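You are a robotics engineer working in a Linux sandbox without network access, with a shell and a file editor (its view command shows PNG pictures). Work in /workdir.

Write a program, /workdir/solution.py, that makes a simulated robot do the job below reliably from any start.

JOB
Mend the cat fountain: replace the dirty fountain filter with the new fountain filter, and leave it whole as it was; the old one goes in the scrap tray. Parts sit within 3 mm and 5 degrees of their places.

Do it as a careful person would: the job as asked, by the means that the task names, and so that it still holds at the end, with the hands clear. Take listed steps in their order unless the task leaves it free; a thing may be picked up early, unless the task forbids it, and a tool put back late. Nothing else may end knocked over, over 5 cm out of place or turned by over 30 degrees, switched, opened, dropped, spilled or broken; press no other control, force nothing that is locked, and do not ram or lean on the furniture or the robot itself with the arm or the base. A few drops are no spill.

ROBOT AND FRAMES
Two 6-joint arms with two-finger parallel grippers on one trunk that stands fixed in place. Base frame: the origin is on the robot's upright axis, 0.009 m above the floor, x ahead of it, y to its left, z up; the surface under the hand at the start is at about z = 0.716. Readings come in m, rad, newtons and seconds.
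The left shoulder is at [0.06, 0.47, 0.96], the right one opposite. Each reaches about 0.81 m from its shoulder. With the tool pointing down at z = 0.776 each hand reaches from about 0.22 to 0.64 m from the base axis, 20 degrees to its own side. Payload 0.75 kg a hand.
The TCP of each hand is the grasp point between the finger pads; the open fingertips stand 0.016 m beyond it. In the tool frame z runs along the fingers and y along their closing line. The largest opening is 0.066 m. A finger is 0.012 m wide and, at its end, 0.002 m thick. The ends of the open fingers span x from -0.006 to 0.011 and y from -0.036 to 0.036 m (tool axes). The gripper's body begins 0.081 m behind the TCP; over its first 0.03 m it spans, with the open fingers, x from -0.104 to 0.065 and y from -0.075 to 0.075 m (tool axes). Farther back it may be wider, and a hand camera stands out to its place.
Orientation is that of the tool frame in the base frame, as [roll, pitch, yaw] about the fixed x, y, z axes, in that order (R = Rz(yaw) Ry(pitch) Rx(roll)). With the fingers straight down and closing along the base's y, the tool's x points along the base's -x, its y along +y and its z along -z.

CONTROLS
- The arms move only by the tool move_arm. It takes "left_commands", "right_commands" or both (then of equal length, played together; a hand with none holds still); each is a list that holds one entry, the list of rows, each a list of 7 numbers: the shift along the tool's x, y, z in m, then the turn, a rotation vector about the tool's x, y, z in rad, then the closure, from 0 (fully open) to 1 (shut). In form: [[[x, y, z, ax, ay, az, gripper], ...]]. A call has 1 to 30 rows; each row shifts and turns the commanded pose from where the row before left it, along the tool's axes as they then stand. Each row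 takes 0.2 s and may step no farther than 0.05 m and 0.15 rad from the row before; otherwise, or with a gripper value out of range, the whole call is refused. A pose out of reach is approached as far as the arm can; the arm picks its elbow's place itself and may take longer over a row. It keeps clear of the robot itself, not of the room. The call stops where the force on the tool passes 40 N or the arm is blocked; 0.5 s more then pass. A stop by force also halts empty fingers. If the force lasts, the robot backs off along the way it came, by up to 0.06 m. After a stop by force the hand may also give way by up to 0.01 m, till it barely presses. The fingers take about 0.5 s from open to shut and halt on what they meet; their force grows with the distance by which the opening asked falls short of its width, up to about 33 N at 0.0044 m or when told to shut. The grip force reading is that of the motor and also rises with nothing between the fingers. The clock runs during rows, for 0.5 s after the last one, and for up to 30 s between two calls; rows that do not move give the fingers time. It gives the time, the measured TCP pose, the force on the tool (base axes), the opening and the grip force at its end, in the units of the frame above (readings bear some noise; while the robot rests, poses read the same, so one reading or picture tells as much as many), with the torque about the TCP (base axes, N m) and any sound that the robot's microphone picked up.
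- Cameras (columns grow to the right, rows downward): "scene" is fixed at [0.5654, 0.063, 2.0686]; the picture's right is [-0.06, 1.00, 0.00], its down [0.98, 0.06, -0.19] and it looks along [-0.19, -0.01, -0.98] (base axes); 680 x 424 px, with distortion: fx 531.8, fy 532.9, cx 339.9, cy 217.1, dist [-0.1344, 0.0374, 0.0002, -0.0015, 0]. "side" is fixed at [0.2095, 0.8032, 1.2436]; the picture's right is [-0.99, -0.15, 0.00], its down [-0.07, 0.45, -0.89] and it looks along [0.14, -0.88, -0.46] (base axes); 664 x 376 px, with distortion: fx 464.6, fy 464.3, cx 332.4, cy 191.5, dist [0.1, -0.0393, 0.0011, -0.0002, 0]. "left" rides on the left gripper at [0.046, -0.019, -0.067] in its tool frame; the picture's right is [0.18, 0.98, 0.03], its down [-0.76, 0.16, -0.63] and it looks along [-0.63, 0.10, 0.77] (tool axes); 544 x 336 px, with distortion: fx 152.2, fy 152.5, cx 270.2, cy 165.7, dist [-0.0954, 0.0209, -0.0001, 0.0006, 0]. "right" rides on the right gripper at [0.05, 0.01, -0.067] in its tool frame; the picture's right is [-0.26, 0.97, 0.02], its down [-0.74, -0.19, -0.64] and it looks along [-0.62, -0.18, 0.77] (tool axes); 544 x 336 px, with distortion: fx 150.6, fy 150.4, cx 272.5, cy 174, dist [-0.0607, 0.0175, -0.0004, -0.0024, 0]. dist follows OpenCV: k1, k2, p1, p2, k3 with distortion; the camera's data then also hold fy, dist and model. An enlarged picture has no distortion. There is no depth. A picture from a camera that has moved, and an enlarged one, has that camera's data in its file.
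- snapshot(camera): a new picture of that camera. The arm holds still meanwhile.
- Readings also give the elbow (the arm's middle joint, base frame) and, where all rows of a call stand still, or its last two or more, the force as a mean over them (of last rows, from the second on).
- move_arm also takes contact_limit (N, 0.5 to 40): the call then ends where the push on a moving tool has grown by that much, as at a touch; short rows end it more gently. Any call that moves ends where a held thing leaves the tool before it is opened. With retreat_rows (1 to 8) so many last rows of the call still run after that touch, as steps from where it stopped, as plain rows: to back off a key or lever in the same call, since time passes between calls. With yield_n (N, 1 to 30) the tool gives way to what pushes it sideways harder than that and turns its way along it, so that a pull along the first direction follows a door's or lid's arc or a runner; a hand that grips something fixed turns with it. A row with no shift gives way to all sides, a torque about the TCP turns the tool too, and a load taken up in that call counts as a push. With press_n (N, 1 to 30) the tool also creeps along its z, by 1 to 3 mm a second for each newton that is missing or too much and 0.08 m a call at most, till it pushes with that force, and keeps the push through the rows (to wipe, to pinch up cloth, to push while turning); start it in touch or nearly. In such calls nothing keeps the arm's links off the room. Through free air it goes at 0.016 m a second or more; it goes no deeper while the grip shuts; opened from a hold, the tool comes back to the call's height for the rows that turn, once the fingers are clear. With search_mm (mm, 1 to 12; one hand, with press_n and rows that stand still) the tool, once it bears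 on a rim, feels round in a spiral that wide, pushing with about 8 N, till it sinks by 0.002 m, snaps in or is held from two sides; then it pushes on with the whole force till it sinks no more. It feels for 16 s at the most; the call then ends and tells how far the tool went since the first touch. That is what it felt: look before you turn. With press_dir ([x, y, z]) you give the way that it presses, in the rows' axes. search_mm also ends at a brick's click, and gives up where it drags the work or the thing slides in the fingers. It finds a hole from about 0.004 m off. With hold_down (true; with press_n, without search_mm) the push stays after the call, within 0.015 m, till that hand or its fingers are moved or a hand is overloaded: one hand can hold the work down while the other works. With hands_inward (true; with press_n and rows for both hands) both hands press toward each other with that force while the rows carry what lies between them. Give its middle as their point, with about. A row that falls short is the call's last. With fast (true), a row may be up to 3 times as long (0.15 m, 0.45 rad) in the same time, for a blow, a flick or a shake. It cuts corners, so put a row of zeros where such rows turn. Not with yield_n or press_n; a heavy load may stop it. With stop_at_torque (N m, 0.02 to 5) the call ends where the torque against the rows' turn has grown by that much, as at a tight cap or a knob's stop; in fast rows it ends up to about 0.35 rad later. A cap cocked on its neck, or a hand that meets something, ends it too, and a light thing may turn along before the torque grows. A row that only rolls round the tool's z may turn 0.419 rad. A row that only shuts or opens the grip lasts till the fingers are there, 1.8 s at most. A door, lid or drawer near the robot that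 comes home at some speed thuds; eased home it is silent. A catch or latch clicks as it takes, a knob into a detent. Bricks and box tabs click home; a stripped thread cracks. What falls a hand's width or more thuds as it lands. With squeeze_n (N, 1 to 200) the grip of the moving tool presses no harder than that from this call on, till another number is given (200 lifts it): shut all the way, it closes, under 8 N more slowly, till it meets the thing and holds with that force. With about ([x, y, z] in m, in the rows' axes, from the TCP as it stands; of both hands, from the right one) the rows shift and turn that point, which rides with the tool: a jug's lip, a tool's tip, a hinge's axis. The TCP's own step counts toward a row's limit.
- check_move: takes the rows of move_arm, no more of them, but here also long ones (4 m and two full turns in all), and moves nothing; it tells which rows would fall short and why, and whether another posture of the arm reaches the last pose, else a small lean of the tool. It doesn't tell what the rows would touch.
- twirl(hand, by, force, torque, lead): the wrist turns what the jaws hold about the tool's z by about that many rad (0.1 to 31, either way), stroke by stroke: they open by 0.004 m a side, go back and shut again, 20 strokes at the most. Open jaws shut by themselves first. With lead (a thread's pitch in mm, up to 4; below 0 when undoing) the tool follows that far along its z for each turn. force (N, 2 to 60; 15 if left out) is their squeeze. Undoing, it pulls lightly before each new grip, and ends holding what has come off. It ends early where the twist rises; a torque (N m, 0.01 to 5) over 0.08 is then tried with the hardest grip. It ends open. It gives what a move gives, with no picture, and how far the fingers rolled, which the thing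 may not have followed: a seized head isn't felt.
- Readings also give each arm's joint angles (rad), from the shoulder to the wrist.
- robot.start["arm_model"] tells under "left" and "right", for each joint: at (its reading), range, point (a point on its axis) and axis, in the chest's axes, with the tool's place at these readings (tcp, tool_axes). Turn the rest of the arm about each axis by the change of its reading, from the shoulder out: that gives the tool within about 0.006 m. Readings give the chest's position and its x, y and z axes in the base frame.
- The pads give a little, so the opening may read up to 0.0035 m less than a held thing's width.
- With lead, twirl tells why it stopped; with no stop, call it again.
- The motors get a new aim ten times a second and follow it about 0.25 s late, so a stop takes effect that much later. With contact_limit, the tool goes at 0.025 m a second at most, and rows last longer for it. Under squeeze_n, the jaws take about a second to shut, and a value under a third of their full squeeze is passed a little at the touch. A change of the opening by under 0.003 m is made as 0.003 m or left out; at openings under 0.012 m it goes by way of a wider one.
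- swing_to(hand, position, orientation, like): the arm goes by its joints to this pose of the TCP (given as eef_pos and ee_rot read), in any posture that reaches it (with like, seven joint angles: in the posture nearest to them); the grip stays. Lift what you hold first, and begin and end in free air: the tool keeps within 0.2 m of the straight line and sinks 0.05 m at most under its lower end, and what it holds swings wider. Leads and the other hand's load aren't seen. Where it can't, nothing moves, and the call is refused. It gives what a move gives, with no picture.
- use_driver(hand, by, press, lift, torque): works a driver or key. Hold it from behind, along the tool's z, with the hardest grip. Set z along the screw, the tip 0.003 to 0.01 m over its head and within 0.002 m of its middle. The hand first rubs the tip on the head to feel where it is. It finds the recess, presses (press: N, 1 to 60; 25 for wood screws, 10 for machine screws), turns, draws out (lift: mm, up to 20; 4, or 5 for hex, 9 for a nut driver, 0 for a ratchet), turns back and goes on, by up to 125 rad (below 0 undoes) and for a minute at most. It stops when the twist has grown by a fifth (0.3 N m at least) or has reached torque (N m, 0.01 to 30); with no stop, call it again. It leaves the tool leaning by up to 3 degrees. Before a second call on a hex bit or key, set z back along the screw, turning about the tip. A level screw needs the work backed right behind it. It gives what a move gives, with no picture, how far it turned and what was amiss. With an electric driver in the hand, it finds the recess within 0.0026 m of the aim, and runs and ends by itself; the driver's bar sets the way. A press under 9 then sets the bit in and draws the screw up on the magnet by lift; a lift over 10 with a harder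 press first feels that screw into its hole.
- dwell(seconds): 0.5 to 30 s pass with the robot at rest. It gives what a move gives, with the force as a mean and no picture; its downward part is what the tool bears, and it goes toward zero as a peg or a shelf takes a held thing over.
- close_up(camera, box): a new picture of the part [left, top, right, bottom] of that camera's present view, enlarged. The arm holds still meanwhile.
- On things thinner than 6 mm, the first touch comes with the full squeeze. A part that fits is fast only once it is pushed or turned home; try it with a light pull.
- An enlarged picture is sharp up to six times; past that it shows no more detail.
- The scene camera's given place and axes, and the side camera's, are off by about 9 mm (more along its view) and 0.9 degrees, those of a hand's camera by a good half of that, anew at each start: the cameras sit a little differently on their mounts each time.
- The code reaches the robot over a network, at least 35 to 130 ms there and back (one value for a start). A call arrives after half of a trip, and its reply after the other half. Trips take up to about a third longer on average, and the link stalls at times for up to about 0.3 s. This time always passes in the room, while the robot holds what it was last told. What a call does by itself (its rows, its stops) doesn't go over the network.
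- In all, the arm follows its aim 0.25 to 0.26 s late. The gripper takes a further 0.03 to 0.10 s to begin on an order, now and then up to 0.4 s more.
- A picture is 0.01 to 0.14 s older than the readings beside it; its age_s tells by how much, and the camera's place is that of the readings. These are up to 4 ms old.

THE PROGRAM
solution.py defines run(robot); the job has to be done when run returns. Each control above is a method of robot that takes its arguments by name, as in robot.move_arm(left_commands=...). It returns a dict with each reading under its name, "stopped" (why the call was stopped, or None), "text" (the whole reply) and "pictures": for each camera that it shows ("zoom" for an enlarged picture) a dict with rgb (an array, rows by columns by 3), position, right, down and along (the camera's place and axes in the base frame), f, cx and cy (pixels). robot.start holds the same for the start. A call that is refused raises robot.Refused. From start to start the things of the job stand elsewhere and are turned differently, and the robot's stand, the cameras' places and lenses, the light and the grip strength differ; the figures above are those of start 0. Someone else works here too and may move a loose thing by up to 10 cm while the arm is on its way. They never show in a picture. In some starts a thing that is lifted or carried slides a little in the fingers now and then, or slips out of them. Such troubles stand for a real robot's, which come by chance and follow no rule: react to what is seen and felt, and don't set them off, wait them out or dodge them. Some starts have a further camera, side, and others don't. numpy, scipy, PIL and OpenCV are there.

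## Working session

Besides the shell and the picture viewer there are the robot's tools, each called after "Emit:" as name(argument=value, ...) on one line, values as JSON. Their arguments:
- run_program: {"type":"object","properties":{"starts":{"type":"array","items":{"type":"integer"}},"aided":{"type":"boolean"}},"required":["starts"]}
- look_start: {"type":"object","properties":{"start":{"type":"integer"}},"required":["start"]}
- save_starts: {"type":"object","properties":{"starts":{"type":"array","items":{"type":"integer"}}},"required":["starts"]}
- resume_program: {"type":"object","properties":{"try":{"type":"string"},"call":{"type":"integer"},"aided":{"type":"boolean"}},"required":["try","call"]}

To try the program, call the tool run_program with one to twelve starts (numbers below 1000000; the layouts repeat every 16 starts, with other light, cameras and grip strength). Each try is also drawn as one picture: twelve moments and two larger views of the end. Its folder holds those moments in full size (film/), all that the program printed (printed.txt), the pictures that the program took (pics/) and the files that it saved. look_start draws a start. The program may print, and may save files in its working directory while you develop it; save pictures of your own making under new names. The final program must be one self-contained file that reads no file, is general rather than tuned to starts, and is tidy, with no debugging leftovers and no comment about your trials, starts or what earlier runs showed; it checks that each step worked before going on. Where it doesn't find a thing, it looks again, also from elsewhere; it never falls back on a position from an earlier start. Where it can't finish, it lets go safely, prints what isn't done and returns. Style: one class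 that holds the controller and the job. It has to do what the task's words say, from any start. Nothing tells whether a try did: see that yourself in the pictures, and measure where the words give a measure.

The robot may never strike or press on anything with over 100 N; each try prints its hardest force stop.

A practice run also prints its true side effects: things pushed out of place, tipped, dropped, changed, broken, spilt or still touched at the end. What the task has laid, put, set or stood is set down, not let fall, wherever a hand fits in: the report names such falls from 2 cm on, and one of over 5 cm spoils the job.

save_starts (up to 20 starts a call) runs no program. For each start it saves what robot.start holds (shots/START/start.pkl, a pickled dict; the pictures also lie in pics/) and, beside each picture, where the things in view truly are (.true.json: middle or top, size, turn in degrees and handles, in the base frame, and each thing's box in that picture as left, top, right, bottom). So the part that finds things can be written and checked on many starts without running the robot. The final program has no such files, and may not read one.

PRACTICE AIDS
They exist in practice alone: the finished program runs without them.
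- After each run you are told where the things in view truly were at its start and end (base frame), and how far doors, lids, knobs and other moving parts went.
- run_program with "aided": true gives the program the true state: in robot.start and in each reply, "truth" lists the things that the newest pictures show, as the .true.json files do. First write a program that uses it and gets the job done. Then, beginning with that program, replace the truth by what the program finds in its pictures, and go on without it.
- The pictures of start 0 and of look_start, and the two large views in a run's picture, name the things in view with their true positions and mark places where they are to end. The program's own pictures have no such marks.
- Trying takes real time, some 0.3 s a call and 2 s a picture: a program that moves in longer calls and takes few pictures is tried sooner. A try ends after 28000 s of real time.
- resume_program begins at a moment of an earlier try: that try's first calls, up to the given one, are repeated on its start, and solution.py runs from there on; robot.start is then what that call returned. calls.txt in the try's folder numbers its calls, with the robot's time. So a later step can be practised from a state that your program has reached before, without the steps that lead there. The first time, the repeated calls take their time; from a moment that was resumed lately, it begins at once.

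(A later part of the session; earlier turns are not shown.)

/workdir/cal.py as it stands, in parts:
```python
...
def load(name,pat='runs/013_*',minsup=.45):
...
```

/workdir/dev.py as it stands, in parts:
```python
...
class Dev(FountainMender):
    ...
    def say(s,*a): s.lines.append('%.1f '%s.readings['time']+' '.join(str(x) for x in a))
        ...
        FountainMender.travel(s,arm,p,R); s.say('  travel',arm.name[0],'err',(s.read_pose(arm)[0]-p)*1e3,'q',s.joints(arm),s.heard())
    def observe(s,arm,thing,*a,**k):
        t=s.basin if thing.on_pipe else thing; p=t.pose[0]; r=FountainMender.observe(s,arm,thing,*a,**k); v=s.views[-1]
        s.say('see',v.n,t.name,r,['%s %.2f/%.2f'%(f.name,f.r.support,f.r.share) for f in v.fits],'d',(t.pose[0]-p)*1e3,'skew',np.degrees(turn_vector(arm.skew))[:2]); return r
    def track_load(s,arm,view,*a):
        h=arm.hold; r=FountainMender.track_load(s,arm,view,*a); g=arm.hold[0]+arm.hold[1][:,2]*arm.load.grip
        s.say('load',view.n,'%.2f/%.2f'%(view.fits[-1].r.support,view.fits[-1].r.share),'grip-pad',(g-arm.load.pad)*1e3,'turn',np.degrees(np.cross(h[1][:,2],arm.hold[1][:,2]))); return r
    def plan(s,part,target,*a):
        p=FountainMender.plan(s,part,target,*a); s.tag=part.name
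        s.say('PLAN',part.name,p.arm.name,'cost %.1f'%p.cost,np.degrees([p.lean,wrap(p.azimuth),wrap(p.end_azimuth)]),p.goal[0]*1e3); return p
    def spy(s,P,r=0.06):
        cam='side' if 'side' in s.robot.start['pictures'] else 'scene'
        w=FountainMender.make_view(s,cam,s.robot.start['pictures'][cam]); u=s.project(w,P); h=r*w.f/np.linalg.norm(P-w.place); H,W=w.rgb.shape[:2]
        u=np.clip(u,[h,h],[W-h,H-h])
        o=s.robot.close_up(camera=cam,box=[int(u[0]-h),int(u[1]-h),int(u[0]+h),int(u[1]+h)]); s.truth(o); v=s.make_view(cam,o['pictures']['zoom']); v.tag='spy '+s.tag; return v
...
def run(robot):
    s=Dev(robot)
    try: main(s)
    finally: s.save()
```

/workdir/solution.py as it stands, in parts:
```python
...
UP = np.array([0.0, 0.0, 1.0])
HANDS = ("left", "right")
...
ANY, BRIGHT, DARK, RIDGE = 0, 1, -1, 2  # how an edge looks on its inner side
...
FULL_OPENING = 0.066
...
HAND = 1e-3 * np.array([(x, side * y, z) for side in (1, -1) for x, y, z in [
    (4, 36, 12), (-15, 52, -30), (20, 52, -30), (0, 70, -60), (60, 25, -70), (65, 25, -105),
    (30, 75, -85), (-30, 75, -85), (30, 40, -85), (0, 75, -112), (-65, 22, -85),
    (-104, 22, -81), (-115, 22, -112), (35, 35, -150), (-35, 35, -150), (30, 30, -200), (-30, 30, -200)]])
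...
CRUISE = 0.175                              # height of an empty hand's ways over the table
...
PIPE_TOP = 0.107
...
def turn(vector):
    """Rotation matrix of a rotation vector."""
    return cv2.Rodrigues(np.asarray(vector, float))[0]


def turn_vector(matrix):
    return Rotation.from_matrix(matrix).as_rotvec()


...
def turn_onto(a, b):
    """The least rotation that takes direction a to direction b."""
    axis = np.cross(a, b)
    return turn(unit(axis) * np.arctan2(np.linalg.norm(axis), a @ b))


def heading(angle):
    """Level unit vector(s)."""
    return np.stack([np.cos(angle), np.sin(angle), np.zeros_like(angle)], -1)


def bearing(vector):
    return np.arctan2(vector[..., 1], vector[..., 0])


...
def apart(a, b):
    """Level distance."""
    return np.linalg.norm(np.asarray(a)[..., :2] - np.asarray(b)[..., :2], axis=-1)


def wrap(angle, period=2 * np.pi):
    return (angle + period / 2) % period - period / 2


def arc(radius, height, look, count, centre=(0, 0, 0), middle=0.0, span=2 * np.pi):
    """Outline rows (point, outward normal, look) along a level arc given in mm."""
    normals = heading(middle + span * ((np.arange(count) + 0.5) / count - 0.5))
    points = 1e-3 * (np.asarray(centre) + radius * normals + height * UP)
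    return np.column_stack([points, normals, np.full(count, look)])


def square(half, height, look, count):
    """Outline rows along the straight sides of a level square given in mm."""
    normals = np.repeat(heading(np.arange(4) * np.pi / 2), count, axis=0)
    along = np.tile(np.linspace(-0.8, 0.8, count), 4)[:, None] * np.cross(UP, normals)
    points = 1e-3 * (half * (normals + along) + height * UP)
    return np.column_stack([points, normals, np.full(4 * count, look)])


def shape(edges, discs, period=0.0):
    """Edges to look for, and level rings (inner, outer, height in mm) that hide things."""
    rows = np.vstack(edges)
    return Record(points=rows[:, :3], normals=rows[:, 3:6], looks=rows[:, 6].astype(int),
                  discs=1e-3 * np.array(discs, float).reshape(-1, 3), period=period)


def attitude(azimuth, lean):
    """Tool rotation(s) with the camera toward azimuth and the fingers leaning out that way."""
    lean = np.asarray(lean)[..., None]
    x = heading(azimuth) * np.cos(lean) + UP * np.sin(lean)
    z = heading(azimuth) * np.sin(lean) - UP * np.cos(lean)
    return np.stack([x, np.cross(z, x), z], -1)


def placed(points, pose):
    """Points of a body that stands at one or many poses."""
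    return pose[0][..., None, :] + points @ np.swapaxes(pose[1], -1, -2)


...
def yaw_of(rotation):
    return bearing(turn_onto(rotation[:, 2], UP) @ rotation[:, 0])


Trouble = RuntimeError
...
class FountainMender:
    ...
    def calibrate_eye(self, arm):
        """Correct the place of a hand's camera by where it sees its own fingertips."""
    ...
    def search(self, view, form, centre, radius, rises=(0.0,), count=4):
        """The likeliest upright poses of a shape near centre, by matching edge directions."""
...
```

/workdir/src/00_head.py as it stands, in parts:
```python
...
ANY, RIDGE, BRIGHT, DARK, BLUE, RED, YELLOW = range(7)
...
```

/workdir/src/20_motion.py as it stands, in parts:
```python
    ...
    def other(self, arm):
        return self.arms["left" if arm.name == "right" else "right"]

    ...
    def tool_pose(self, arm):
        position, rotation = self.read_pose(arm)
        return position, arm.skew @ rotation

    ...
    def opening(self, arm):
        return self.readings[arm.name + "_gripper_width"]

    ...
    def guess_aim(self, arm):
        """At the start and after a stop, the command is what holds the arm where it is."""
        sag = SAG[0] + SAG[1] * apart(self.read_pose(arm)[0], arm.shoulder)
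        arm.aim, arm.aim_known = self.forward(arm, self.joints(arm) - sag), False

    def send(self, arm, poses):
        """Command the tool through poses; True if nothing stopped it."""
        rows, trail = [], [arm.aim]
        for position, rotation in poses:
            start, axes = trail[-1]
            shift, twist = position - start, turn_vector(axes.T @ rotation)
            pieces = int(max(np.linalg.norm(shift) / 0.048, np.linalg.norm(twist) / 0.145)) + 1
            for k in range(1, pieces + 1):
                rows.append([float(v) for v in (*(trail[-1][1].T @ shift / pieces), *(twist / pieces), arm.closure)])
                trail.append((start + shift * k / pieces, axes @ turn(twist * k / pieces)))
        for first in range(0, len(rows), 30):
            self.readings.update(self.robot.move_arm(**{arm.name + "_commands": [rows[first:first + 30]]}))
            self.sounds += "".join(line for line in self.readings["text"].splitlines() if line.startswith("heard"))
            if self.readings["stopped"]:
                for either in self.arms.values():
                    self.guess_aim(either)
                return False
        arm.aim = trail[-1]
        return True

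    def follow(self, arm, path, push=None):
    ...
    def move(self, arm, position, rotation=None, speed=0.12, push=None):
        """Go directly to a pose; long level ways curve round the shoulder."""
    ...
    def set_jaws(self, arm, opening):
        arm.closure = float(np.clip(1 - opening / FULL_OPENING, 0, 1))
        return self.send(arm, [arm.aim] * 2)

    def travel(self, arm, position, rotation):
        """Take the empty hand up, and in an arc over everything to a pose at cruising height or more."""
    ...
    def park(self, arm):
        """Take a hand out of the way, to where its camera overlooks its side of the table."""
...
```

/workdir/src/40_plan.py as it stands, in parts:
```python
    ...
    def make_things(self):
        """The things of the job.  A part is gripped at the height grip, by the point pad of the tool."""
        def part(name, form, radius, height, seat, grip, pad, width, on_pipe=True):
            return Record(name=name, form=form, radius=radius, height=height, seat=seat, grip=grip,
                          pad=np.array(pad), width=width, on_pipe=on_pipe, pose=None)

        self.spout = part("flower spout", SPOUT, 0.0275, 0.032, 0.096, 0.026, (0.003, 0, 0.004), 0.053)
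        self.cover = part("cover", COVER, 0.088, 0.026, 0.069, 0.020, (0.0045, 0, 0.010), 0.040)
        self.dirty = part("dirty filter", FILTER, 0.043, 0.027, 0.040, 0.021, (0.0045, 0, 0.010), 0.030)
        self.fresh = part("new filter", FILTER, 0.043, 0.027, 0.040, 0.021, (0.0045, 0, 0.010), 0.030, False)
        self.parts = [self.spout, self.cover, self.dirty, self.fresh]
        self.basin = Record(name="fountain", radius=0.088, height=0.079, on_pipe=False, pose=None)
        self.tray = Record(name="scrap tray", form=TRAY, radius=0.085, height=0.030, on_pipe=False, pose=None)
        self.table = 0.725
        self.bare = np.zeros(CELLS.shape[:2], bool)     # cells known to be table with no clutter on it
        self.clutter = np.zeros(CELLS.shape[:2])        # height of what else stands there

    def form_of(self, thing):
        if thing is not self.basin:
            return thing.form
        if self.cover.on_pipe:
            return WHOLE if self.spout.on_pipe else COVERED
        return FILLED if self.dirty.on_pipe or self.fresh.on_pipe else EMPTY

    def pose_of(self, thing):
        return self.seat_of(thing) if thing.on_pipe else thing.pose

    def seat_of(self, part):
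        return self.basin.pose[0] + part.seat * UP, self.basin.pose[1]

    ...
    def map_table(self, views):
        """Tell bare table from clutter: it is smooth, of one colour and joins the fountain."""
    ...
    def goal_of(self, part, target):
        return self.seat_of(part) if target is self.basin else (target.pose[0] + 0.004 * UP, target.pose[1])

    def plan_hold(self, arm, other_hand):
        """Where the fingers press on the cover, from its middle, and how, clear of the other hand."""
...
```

```bash
cd /workdir && cat > src/10_shapes.py <<'E'


def cover_edges(z):
    return [arc(88, z + 8.4, ANY, 70), arc(83.3, z + 9.3, RIDGE, 70),
            arc(65.3, z + 9.6, RIDGE, 60), arc(49.3, z + 9.9, RIDGE, 50)]


def spout_edges(z):
    petals = [arc(8.7, z + 25.5, BRIGHT, 11, 18.8 * heading(a), a, 2.2) for a in np.arange(8) * np.pi / 4]
    return petals + [arc(10.5, z + 27.6, YELLOW, 36)]


def filter_edges(z):
    return [arc(43, z + 12.1, BRIGHT, 90), arc(40.35, z + 12.1, DARK, 60), arc(16, z + 27, BRIGHT, 50)]


RIM_EDGES = [arc(86, 75, BLUE, 100), arc(80.8, 75, DARK, 70)]
PIPE_DISCS = [(0, 7, z) for z in (50, 60, 70, 80, 95)] + [(0, 4.5, 106)]
SPOUT = shape(spout_edges(0), [(0, 11, 4), (0, 11, 14), (0, 27.5, 25.5)], np.pi / 4)
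COVER = shape(cover_edges(0) + [arc(20.75, 26, ANY, 40), arc(7.6, 26, ANY, 30)], [(7.8, 88, 8), (7.8, 21, 18), (7.8, 21, 26)])
FILTER = shape(filter_edges(0) + [arc(7.7, 27, DARK, 30)], [(7.8, 43, 0), (7.8, 43, 12), (7.8, 16, 20), (7.8, 16, 27)])
TRAY = shape([square(65, 30, RED, 30)], [], np.pi / 2)
TIP = shape([arc(4.4, 106, BRIGHT, 60)], [])

# The fountain as it looks with three, two, one and none of its parts.
WHOLE = shape(cover_edges(69) + spout_edges(96), [(0, 21, 95), (0, 11, 108), (0, 27.5, 121.5)], np.pi / 4)
COVERED = shape(cover_edges(69) + [arc(20.75, 95, ANY, 40)], [(0, 21, 87), (0, 21, 95)])
FILLED = shape(RIM_EDGES + filter_edges(40), [(0, 16, 67)] + PIPE_DISCS)
EMPTY = shape(RIM_EDGES + [arc(35.6, 40, ANY, 70)], PIPE_DISCS)


class FountainMender:
E
python - <<'E'
p='/workdir/src/40_plan.py'; s=open(p).read()
s=s.replace("0.096, 0.026, (0.003, 0, 0.004), 0.053)","0.096, 0.025, (0.003, 0, 0.003), 0.053)")
s=s.replace("0.069, 0.020, (0.0045, 0, 0.010)","0.069, 0.019, (0.0045, 0, 0.010)")
open(p,'w').write(s)
E
cat > src/50_job.py <<'E'

    # ------------------------------------------------------------------ finding the things

    def spot(self, view, thing, centre, radius):
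        """Where a thing stands in a view, checked on an enlargement; None if nowhere."""
        form = self.form_of(thing)
        for pose in self.search(view, form, centre, radius, count=2):
            near = self.look(view.camera, pose[0] + form.points * [1.6, 1.6, 1])
            for pose in self.search(near, form, pose[0], 0.02, count=1):
                fit = self.fit(near, form, pose, [0.002] * 3 + [0.02, 0.02, 0.1], 0.006)
                if fit.support > 0.5:
                    return fit.pose[0], turn(yaw_of(fit.pose[1]) * UP)
        return None

    def survey(self):
        for arm in self.arms.values():
            self.park(arm)
        views = [self.look(camera) for camera in ("scene", *HANDS)]
        for thing in (self.basin, self.fresh, self.tray):
            thing.pose = self.spot(views[0], thing, np.array([0.42, 0, self.table]), 0.55)
        self.map_table(views)
        plan, origin = self.plan(self.spout, None), self.basin.pose[0]
        self.hover(plan.arm, *self.grip_pose(self.spout, self.seat_of(self.spout), plan.azimuth, plan.lean))
        self.observe(plan.arm, self.basin, 0.06)
        self.scene_shift = self.basin.pose[0] - origin
        self.table = self.basin.pose[0][2]
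        views[0].place += self.scene_shift
        for thing in (self.fresh, self.tray):
            thing.pose = thing.pose[0] + self.scene_shift, thing.pose[1]
        self.map_table(views)

    def observe(self, arm, thing, radius=0.0, tilt=0.04):
        """Measure a thing, and what the hand holds, with the hand's camera."""
        thing = self.basin if thing.on_pipe else thing
        form = self.form_of(thing)
        points = placed(form.points, thing.pose)
        view = self.look_past_load(arm, [points + (radius + 0.008) * heading(angle) for angle in np.arange(4) * np.pi / 2])
        guesses = self.search(view, form, thing.pose[0], radius, (-0.008, 0, 0.008), 2) if radius else [thing.pose]
        fits = [self.fit(view, form, guess, [0.003, 0.003, 0.004, tilt, tilt, 0.1], 0.008) for guess in guesses]
        fit = max(fits, key=lambda fit: fit.support, default=None)
        if fit is None or fit.support < 0.55:
            raise Trouble(f"the {thing.name} is not where it was")
        level = turn_onto(fit.pose[1][:, 2], UP)
        position = self.tool_pose(arm)[0]
        arm.skew = level @ arm.skew
        yaw = yaw_of(thing.pose[1])
        if form.period:
            yaw += wrap(yaw_of(fit.pose[1]) - yaw, form.period)
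        thing.pose = position + level @ (fit.pose[0] - position), turn(yaw * UP)

    def load_pose(self, arm):
        position, rotation = self.tool_pose(arm)
        return position + rotation @ arm.hold[0], rotation @ arm.hold[1]

    def note_hold(self, arm, pose):
        position, rotation = self.tool_pose(arm)
        arm.hold = rotation.T @ (pose[0] - position), rotation.T @ pose[1]

    def look_past_load(self, arm, clouds=()):
        """A view that holds the clouds of points and the load, whose seat in the fingers it measures."""
        if not arm.load:
            return self.look(arm.name, np.vstack(clouds))
        view = self.look(arm.name, np.vstack([*clouds, placed(arm.load.form.points * [1.15, 1.15, 1], self.load_pose(arm))]))
        self.track_load(arm, view)
        return view

    def track_load(self, arm, view):
        fit = self.fit(view, arm.load.form, self.load_pose(arm), [0.002] * 3 + [0.05, 0.05, 0.05 if arm.load.form.period else 0.001], 0.006)
        if fit.support > 0.5:
            self.note_hold(arm, fit.pose)
        view.screens.append((arm.load.form, self.load_pose(arm)))

    def observe_tip(self, arm):
        """Correct the fountain's place by the tip of its pipe, seen through the bore of the load."""
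        self.look_past_load(arm)
        form, pose = arm.load.form, self.load_pose(arm)
        view = self.look(arm.name, placed(form.points[apart(form.points, (0, 0)) < 0.022], pose))
        view.screens.append((form, pose))
        guesses = [self.basin.pose[0] + 0.002 * heading(angle) for angle in np.arange(4) * np.pi / 2]
        fits = [self.fit(view, TIP, (guess, np.eye(3)), [0.0015, 0.0015, 0.0003] + [0.001] * 3, 0.003) for guess in guesses]
        fit = max(fits, key=lambda fit: fit.support * fit.share)
        if fit.support > 0.6 and fit.share > 0.4:
            self.basin.pose = fit.pose[0], self.basin.pose[1]

    # ------------------------------------------------------------------ handling parts

    @staticmethod
    def grip_pose(part, pose, azimuth, lean):
        origin, axis = pose[0], pose[1][:, 2]
        rotation = turn_onto(UP, axis) @ attitude(azimuth, lean)
        return origin + part.grip * axis - rotation @ part.pad, rotation

    def hover(self, arm, position, rotation):
        self.travel(arm, np.r_[position[:2], self.table + CRUISE], rotation)

    def steer(self, arm, goal, look, tolerance, speed=0.05):
        """Move to goal() and look(), again and again until the hand is there."""
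        for _ in range(4):
            self.move(arm, *goal(), speed)
            look()
            miss = self.tool_pose(arm)[0] - goal()[0]
            if np.linalg.norm(miss * [1, 1, 0.7]) < tolerance:
                return
        if np.linalg.norm(miss) > 0.005:
            raise Trouble(f"the {arm.name} hand does not get to its place")

    def sink(self, arm, depth, step=0.004):
        """Lower the hand in steps until it meets something; how far it got, or None if it met nothing."""
        position, rotation = self.tool_pose(arm)
        for down in np.arange(1, round(depth / step) + 1) * step:
            self.move(arm, position - down * UP, rotation, 0.03, push=np.zeros(3))
            sunk = position[2] - self.tool_pose(arm)[0][2]
            if down - sunk > 0.004:
                return sunk
        return None

    def hold_down(self, arm, other_pose):
        offset, rotation = self.plan_hold(arm, placed(HAND, other_pose))
        self.set_jaws(arm, 0.05)
        self.hover(arm, self.basin.pose[0] + 1.8 * offset, rotation)
        self.observe(arm, self.basin, 0.025)
        for height in (0.03, 0.008):
            self.move(arm, self.basin.pose[0] + offset + (self.basin.height + height) * UP, rotation, 0.06)
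            self.observe(arm, self.basin)
        if self.sink(arm, 0.024, 0.006) is None:
            raise Trouble("the fingers do not meet the cover")
        self.move(arm, self.tool_pose(arm)[0], rotation, 0.03, push=-15 * UP)

    def take(self, part, plan):
        arm, helper = plan.arm, self.other(plan.arm)
        tight = part is self.spout and part.on_pipe

        def goal(height=0.0):
            position, rotation = self.grip_pose(part, self.pose_of(part), plan.azimuth, plan.lean)
            return position + height * UP, rotation

        self.hover(arm, *goal())
        self.observe(arm, part, 0.03)
        if tight:
            seen = self.basin.pose
            self.hold_down(helper, goal())
            self.basin.pose = seen
        self.steer(arm, lambda: goal(0.03), lambda: self.observe(arm, part, 0.015), 0.008, 0.08)
        self.steer(arm, goal, lambda: self.observe(arm, part), 0.0018)
        self.set_jaws(arm, 0)
        if abs(self.opening(arm) - part.width) > 0.004:
            raise Trouble(f"the fingers missed the {part.name}")
        self.note_hold(arm, self.pose_of(part))
        arm.hold[0][1] = 0
        arm.load, part.on_pipe = part, False
        if tight:
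            position, rotation = self.tool_pose(arm)
            for force in (4, 7, 10, 13, 16, 20, 24, 28):
                self.move(arm, position, rotation, push=force * UP)
                if self.tool_pose(arm)[0][2] > position[2] + 0.005 or "pop" in self.sounds:
                    break
            self.move(arm, position + 0.03 * UP, rotation, 0.05)
            position, rotation = self.tool_pose(helper)
            self.move(helper, position, rotation, push=-3 * UP)
            self.move(helper, position + 0.03 * UP - 0.05 * rotation[:, 2], rotation, 0.06)
            self.park(helper)

    def tool_for(self, arm, origin, azimuth):
        """The tool pose at which the load stands upright at origin."""
        rotation = self.tool_pose(arm)[1]
        rotation = turn_onto(rotation @ arm.hold[1][:, 2], UP) @ rotation
        rotation = turn((azimuth - bearing(np.cross(UP, rotation[:, 1]))) * UP) @ rotation
        return origin - rotation @ arm.hold[0], rotation

    def carry(self, arm, plan):
        height = self.table + PIPE_TOP + 0.02
        self.move(arm, self.tool_pose(arm)[0] + (height - self.load_pose(arm)[0][2]) * UP, None, 0.05)
        self.look_past_load(arm)
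        self.move(arm, *self.tool_for(arm, np.r_[plan.goal[0][:2], height], plan.end_azimuth))
        self.look_past_load(arm)

    def release(self, arm):
        self.move(arm, self.tool_pose(arm)[0] - 0.001 * UP, None, push=np.zeros(3))
        origin, rotation = self.load_pose(arm)
        arm.load.pose, arm.load = (origin, turn(yaw_of(rotation) * UP)), None
        self.set_jaws(arm, FULL_OPENING)
        self.move(arm, self.tool_pose(arm)[0] + 0.04 * UP, None, 0.05)

    def set_down(self, arm, plan):
        part = arm.load
        self.move(arm, *self.tool_for(arm, plan.goal[0] + 0.035 * UP, plan.end_azimuth), 0.08)
        self.look_past_load(arm)
        self.move(arm, *self.tool_for(arm, plan.goal[0] + 0.012 * UP, plan.end_azimuth), 0.04)
        self.sink(arm, 0.032)
        self.release(arm)
        self.observe(arm, part, 0.01)

    def thread(self, arm, plan):
        part = arm.load

        def goal(height):
            return self.tool_for(arm, self.basin.pose[0] + height * UP, plan.end_azimuth)

        def look():
            if part is self.cover:
                self.observe_tip(arm)
            else:
                self.observe(arm, self.basin, tilt=0.03 if part is self.spout else 0.005)

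        mouth = 0.006 if part is self.cover else 0.0
        self.steer(arm, lambda: goal(PIPE_TOP - mouth + 0.005), look, 0.0007 if part is self.spout else 0.0015)
        self.spy(self.basin.pose[0] + 0.105 * UP, 0.04)  # DEV
        if part is not self.spout:
            self.steer(arm, lambda: goal(PIPE_TOP - mouth - 0.006), lambda: self.observe_tip(arm), 0.0007, 0.03)
            self.spy(self.basin.pose[0] + 0.105 * UP, 0.04)  # DEV
        if self.sink(arm, 0.016) is None:
            height = self.load_pose(arm)[0][2] - self.seat_of(part)[0][2]
            if height > 0.01:
                self.move(arm, self.tool_pose(arm)[0] - (height - 0.006) * UP, None, 0.03, push=np.zeros(3))
            self.sink(arm, 0.02)
        self.say('HEIGHT', (self.load_pose(arm)[0] - self.seat_of(part)[0]) * 1e3)  # DEV
        if part is self.spout:
            position, rotation = self.tool_pose(arm)
            self.sounds = ""
            for force in (5, 10, 15, 20, 25):
                self.move(arm, position, rotation, push=-force * UP)
                if self.sounds:
                    break
            self.move(arm, self.tool_pose(arm)[0], rotation, push=-2 * UP)
        self.release(arm)
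        part.on_pipe = True
        self.observe(arm, self.basin, 0.01)

    def transfer(self, part, target):
        plan = self.plan(part, target)
        arm = plan.arm
        self.park(self.other(arm))
        self.set_jaws(arm, FULL_OPENING)
        if target:
            self.hover(arm, *self.grip_pose(part, plan.goal, plan.end_azimuth, plan.lean))
            self.observe(arm, target, 0.03)
            plan.goal, skew = self.goal_of(part, target), arm.skew
        self.take(part, plan)
        if target:
            arm.skew = skew
        self.carry(arm, plan)
        (self.thread if target is self.basin else self.set_down)(arm, plan)

    def mend(self):
        for arm in self.arms.values():
            self.calibrate_eye(arm)
        self.survey()
        for part, target in ((self.spout, None), (self.cover, None), (self.dirty, self.tray),
                             (self.fresh, self.basin), (self.cover, self.basin), (self.spout, self.basin)):
            self.transfer(part, target)
        for arm in self.arms.values():
            self.park(arm)
E
python - <<'E'
p='/workdir/src/20_motion.py'; s=open(p).read()
s=s.replace('''                    self.guess_aim(either)
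                return False
''','''                    self.guess_aim(either)
                if arm.load and self.opening(arm) < arm.load.width - 0.01:
                    raise Trouble(f"the {arm.load.name} slipped out of the fingers")
                return False
''')
open(p,'w').write(s)
p='/workdir/dev.py'; s=open(p).read()
a=s.index("    def observe"); b=s.index("    def track_load")
s=s[:a]+'''    def observe(s,arm,thing,*a,**k):
        t=s.basin if thing.on_pipe else thing; p=t.pose[0]
        try: return FountainMender.observe(s,arm,thing,*a,**k)
        finally: v=s.views[-1]; s.say('see',v.n,*['%s %.2f/%.2f'%(f.name,f.r.support,f.r.share) for f in v.fits],'d',(t.pose[0]-p)*1e3,'skew',np.degrees(turn_vector(arm.skew))[:2])
    def observe_tip(s,arm):
        p=s.basin.pose[0]; r=FountainMender.observe_tip(s,arm); v=s.views[-1]
        v.fits=sorted(v.fits,key=lambda f:f.r.support*f.r.share)[-1:]; s.say('tip',v.n,*['%.2f/%.2f'%(f.r.support,f.r.share) for f in v.fits],'d',(s.basin.pose[0]-p)*1e3); return r
'''+s[b:]
s=s.replace("    try: main(s)\n","    try: main(s)\n    except RuntimeError as e: s.say('TROUBLE',e); print(e)\n")
open(p,'w').write(s)
E
cat > e9.py <<'E'
def main(s):
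    s.mend(); s.spy(s.basin.pose[0]+.08*UP,.1)
E
cat src/*.py dev.py e9.py > solution.py
```

```text
(no output)
```

Emit:
run_program(starts=[0,2,3,13], aided=true)

```text
start 0: the program ran to its end; ended at 183 s after 120 calls; force stops 0; side effects: none; picture: runs/014_start0/film.png
truly, at the start (base frame, m): cat fountain basin middle [0.408, 0.036, 0.77], turned -103.0 degrees; new fountain filter middle [0.35, 0.242, 0.73], turned 140.0 degrees; fountain cover middle [0.408, 0.036, 0.798], turned -103.0 degrees; flower spout middle [0.408, 0.036, 0.828], turned -103.0 degrees; scrap top [0.475, -0.134, 0.72], turned -85.0 degrees; scrap tray middle [0.475, -0.134, 0.731], turned -85.0 degrees; leaflet middle [0.645, 0.035, 0.812], turned -95.0 degrees
truly, at the end (base frame, m): cat fountain basin middle [0.41, 0.037, 0.77], turned -105.0 degrees; new fountain filter middle [0.408, 0.254, 0.73], turned 140.0 degrees; fountain cover middle [0.408, 0.432, 0.729], turned -50.0 degrees; flower spout middle [0.501, 0.193, 0.732], turned -83.0 degrees; dirty fountain filter middle [0.475, -0.134, 0.734], turned -93.0 degrees; scrap top [0.475, -0.134, 0.72], turned -85.0 degrees; leaflet middle [0.645, 0.035, 0.812], turned -95.0 degrees; nose cone middle [0.58, 0.529, 0.726], turned -82.0 degrees; scrap tray middle [0.475, -0.134, 0.731], turned -85.0 degrees
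the new filter is not where it was

start 2: the program crashed; ended at 13 s after 13 calls; force stops 0; side effects: none; picture: runs/014_start2/film.png
truly, at the start (base frame, m): cat fountain basin middle [0.389, 0.027, 0.781], turned -72.0 degrees; new fountain filter middle [0.312, 0.219, 0.741], turned 85.0 degrees; fountain cover middle [0.389, 0.027, 0.81], turned -72.0 degrees; flower spout middle [0.389, 0.027, 0.839], turned -72.0 degrees; scrap top [0.465, -0.217, 0.732], turned -102.0 degrees; scrap tray middle [0.465, -0.217, 0.743], turned -102.0 degrees; leaflet middle [0.599, 0.042, 0.823], turned -77.0 degrees
truly, at the end (base frame, m): cat fountain basin middle [0.389, 0.027, 0.781], turned -72.0 degrees; new fountain filter middle [0.312, 0.219, 0.741], turned 85.0 degrees; fountain cover middle [0.389, 0.027, 0.81], turned -72.0 degrees; flower spout middle [0.389, 0.027, 0.839], turned -72.0 degrees; scrap top [0.465, -0.217, 0.732], turned -102.0 degrees; nose cone middle [0.542, 0.526, 0.737], turned -85.0 degrees
Traceback (most recent call last):
  File "solution.py", line 1054, in run
    try: main(s)
         ~~~~^^^
  File "solution.py", line 1058, in main
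    s.mend(); s.spy(s.basin.pose[0]+.08*UP,.1)
    ~~~~~~^^
  File "solution.py", line 987, in mend
    self.survey()
    ~~~~~~~~~~~^^
  File "solution.py", line 761, in survey
    self.map_table(views)
    ~~~~~~~~~~~~~~^^^^^^^
  File "solution.py", line 611, in map_table
    for thing in self.standing()]
                 ~~~~~~~~~~~~~^^
  File "solution.py", line 605, in standing
    if all(thing is not other for other in gone) and self.pose_of(thing) is not None]
                                                     ~~~~~~~~~~~~^^^^^^^
  File "solution.py", line 596, in pose_of
    return self.seat_of(thing) if thing.on_pipe else thing.pose
           ~~~~~~~~~~~~^^^^^^^
  File "solution.py", line 599, in seat_of
    return self.basin.pose[0] + part.seat * UP, self.basin.pose[1]
           ~~~~~~~~~~~~~~~^^^
TypeError: 'NoneType' object is not subscriptable

start 3: the program ran to its end; ended at 334 s after 262 calls; force stops 0; side effects: none; picture: runs/014_start3/film.png
truly, at the start (base frame, m): cat fountain basin middle [0.425, -0.001, 0.775], turned -115.0 degrees; new fountain filter middle [0.34, 0.19, 0.735], turned 67.0 degrees; fountain cover middle [0.425, -0.001, 0.803], turned -115.0 degrees; flower spout middle [0.425, -0.001, 0.833], turned -115.0 degrees; scrap top [0.389, -0.182, 0.725], turned -107.0 degrees; scrap tray middle [0.389, -0.182, 0.736], turned -107.0 degrees; leaflet middle [0.635, -0.027, 0.817], turned -103.0 degrees
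truly, at the end (base frame, m): cat fountain basin middle [0.426, -0.002, 0.775], turned -115.0 degrees; new fountain filter middle [0.426, -0.002, 0.775], turned 109.0 degrees; fountain cover middle [0.427, -0.001, 0.803], turned -115.0 degrees; flower spout middle [0.426, -0.002, 0.833], turned -114.0 degrees; dirty fountain filter middle [0.393, -0.183, 0.739], turned -125.0 degrees; scrap top [0.389, -0.182, 0.725], turned -107.0 degrees

start 13: the program ran to its end; ended at 328 s after 255 calls; force stops 0; side effects: none; picture: runs/014_start13/film.png
truly, at the start (base frame, m): cat fountain basin middle [0.359, -0.004, 0.787], turned -86.0 degrees; new fountain filter middle [0.522, 0.19, 0.747], turned 91.0 degrees; fountain cover middle [0.359, -0.004, 0.816], turned -86.0 degrees; flower spout middle [0.359, -0.004, 0.845], turned -86.0 degrees; scrap top [0.424, -0.228, 0.738], turned -112.0 degrees; scrap tray middle [0.424, -0.228, 0.749], turned -112.0 degrees; leaflet middle [0.624, -0.154, 0.829], turned -108.0 degrees
truly, at the end (base frame, m): cat fountain basin middle [0.359, -0.005, 0.787], turned -87.0 degrees; new fountain filter middle [0.359, -0.005, 0.787], turned 49.0 degrees; fountain cover middle [0.359, -0.005, 0.816], turned -90.0 degrees; flower spout middle [0.359, -0.005, 0.845], turned -87.0 degrees; dirty fountain filter middle [0.418, -0.224, 0.751], turned -112.0 degrees; scrap top [0.424, -0.228, 0.738], turned -112.0 degrees
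```

```bash
cd /workdir && ls && wc -l src/*.py dev.py && cat src/00_head.py src/10_shapes.py
```

```text
an1.py
an10.py
an11.py
an12.py
an13.py
an2.py
an3.py
an4.py
an5.py
an6.py
an7.py
an8.py
an9.py
base0.py
cal.py
cal1.py
dev.py
e1.py
e2.py
e3.py
e4.py
e5.py
e5h.py
e6.py
e7.py
e8.py
e9.py
kin.py
lg.sh
mont.py
off.py
pics
plot.py
runs
shots
show.py
solution.py
src
src_v0
start0
tips.pkl
v
whole.pkl
  136 src/00_head.py
   32 src/10_shapes.py
  173 src/20_motion.py
  226 src/30_vision.py
  173 src/40_plan.py
  252 src/50_job.py
   64 dev.py
 1056 total
"""Replace the filter of a cat fountain and put the fountain together again.

The flower spout and the cover are lifted off and parked on the table, the dirty
filter goes into the scrap tray, and the new filter, the cover and the spout go
onto the riser pipe.  Every grasp and every fit is steered by matching the outline
of the part to a picture of the hand's own camera.  Units are m, rad, N and s.
"""
from types import SimpleNamespace as Record

import cv2
import numpy as np
from scipy import ndimage
from scipy.spatial.transform import Rotation

UP = np.array([0.0, 0.0, 1.0])
HANDS = ("left", "right")
JOINTS = [0, 1, 3, 4, 5, 6]             # the readings that belong to moving joints

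# How an edge looks: any step, a thin line, or a step to one of these tints on its inner side.
ANY, RIDGE, BRIGHT, DARK, BLUE, RED, YELLOW = range(7)
TINTS = np.array([[0, 0, 0], [0, 0, 0], [1, 1, 1], [-1, -1, -1], [-3, 1, 2], [2, -1, -1], [1, 1, -2]]) / 3

# The three straight edges that bound an open fingertip, in the tool frame.
FINGER_EDGES = 1e-3 * np.array([[[14.1, 44.44, -8.0], [9.19, 34.28, 16.0]],
                                [[9.2, 33.0, 16.0], [-0.2, 33.0, 16.0]],
                                [[-0.19, 32.11, 16.0], [-13.05, 35.62, -20.0]]])
FULL_OPENING = 0.066

# Points on the outside of a hand, from the fingers to the wrist, in the tool frame.
HAND = 1e-3 * np.array([(x, side * y, z) for side in (1, -1) for x, y, z in [
    (4, 36, 12), (-15, 52, -30), (20, 52, -30), (0, 70, -60), (60, 25, -70), (65, 25, -105),
    (30, 75, -85), (-30, 75, -85), (30, 40, -85), (0, 75, -112), (-65, 22, -85),
    (-104, 22, -81), (-115, 22, -112), (35, 35, -150), (-35, 35, -150), (30, 30, -200), (-30, 30, -200)]])
PLATFORM_FRONT, PLATFORM_TOP = 0.17, 0.84   # the slab that carries both arms

# The map of the table.
CELL = 0.005
CELLS = np.moveaxis(np.mgrid[0:0.9:CELL, -0.8:0.8:CELL, 0:1][..., 0], 0, -1)
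CRUISE = 0.175                              # height of an empty hand's ways over the table
LEANS = np.radians([0, 12, 24, 32, 38, 44, 50])
SIDES = np.radians(np.arange(10, 351, 10))  # where the fingers point, from straight away from the shoulder
PIPE_TOP = 0.107

# The soft joints: lag in rad (at no reach, and per m of reach), stiffness in N m/rad.
SAG = 1e-3 * np.array([[0, 0, 7, 1, 1.5, 0], [0, 45, 0, 0, 0, 0]])
FRICTION = 1e-3 * np.array([[2.7, 7, 10, 3.5, 5, 3.5], [0, 26, 0, 0, 0, 0]])
STIFFNESS = np.array([160, 150, 230, 30, 30, 30])


def turn(vector):
    """Rotation matrix of a rotation vector."""
    return cv2.Rodrigues(np.asarray(vector, float))[0]


def turn_vector(matrix):
    return Rotation.from_matrix(matrix).as_rotvec()


def unit(vector):
    return vector / (np.linalg.norm(vector, axis=-1, keepdims=True) + 1e-12)


def turn_onto(a, b):
    """The least rotation that takes direction a to direction b."""
    axis = np.cross(a, b)
    return turn(unit(axis) * np.arctan2(np.linalg.norm(axis), a @ b))


def heading(angle):
    """Level unit vector(s)."""
    return np.stack([np.cos(angle), np.sin(angle), np.zeros_like(angle)], -1)


def bearing(vector):
    return np.arctan2(vector[..., 1], vector[..., 0])


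def easing(rows):
    """A column of shares from 0 to 1 with a gentle start and end."""
    shares = np.linspace(0, 1, int(rows) + 2)[:, None]
    return shares - 0.1 * np.sin(2 * np.pi * shares)


def apart(a, b):
    """Level distance."""
    return np.linalg.norm(np.asarray(a)[..., :2] - np.asarray(b)[..., :2], axis=-1)


def wrap(angle, period=2 * np.pi):
    return (angle + period / 2) % period - period / 2


def arc(radius, height, look, count, centre=(0, 0, 0), middle=0.0, span=2 * np.pi):
    """Outline rows (point, outward normal, look) along a level arc given in mm."""
    normals = heading(middle + span * ((np.arange(count) + 0.5) / count - 0.5))
    points = 1e-3 * (np.asarray(centre) + radius * normals + height * UP)
    return np.column_stack([points, normals, np.full(count, look)])


def square(half, height, look, count):
    """Outline rows along the straight sides of a level square given in mm."""
    normals = np.repeat(heading(np.arange(4) * np.pi / 2), count, axis=0)
    along = np.tile(np.linspace(-0.8, 0.8, count), 4)[:, None] * np.cross(UP, normals)
    points = 1e-3 * (half * (normals + along) + height * UP)
    return np.column_stack([points, normals, np.full(4 * count, look)])


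def shape(edges, discs, period=0.0):
    """Edges to look for, and level rings (inner, outer, height in mm) that hide things."""
    rows = np.vstack(edges)
    return Record(points=rows[:, :3], normals=rows[:, 3:6], looks=rows[:, 6].astype(int),
                  discs=1e-3 * np.array(discs, float).reshape(-1, 3), period=period)


def attitude(azimuth, lean):
    """Tool rotation(s) with the camera toward azimuth and the fingers leaning out that way."""
    lean = np.asarray(lean)[..., None]
    x = heading(azimuth) * np.cos(lean) + UP * np.sin(lean)
    z = heading(azimuth) * np.sin(lean) - UP * np.cos(lean)
    return np.stack([x, np.cross(z, x), z], -1)


def placed(points, pose):
    """Points of a body that stands at one or many poses."""
    return pose[0][..., None, :] + points @ np.swapaxes(pose[1], -1, -2)


def tilt_of(rotation):
    return np.arccos(np.clip(rotation[2, 2], -1, 1))


def yaw_of(rotation):
    return bearing(turn_onto(rotation[:, 2], UP) @ rotation[:, 0])


Trouble = RuntimeError


def cover_edges(z):
    return [arc(88, z + 8.4, ANY, 70), arc(83.3, z + 9.3, RIDGE, 70),
            arc(65.3, z + 9.6, RIDGE, 60), arc(49.3, z + 9.9, RIDGE, 50)]


def spout_edges(z):
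    petals = [arc(8.7, z + 25.5, BRIGHT, 11, 18.8 * heading(a), a, 2.2) for a in np.arange(8) * np.pi / 4]
    return petals + [arc(10.5, z + 27.6, YELLOW, 36)]


def filter_edges(z):
    return [arc(43, z + 12.1, BRIGHT, 90), arc(40.35, z + 12.1, DARK, 60), arc(16, z + 27, BRIGHT, 50)]


RIM_EDGES = [arc(86, 75, BLUE, 100), arc(80.8, 75, DARK, 70)]
PIPE_DISCS = [(0, 7, z) for z in (50, 60, 70, 80, 95)] + [(0, 4.5, 106)]
SPOUT = shape(spout_edges(0), [(0, 11, 4), (0, 11, 14), (0, 27.5, 25.5)], np.pi / 4)
COVER = shape(cover_edges(0) + [arc(20.75, 26, ANY, 40), arc(7.6, 26, ANY, 30)], [(7.8, 88, 8), (7.8, 21, 18), (7.8, 21, 26)])
FILTER = shape(filter_edges(0) + [arc(7.7, 27, DARK, 30)], [(7.8, 43, 0), (7.8, 43, 12), (7.8, 16, 20), (7.8, 16, 27)])
TRAY = shape([square(65, 30, RED, 30)], [], np.pi / 2)
TIP = shape([arc(4.4, 106, BRIGHT, 60)], [])

# The fountain as it looks with three, two, one and none of its parts.
WHOLE = shape(cover_edges(69) + spout_edges(96), [(0, 21, 95), (0, 11, 108), (0, 27.5, 121.5)], np.pi / 4)
COVERED = shape(cover_edges(69) + [arc(20.75, 95, ANY, 40)], [(0, 21, 87), (0, 21, 95)])
FILLED = shape(RIM_EDGES + filter_edges(40), [(0, 16, 67)] + PIPE_DISCS)
EMPTY = shape(RIM_EDGES + [arc(35.6, 40, ANY, 70)], PIPE_DISCS)


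class FountainMender:
```

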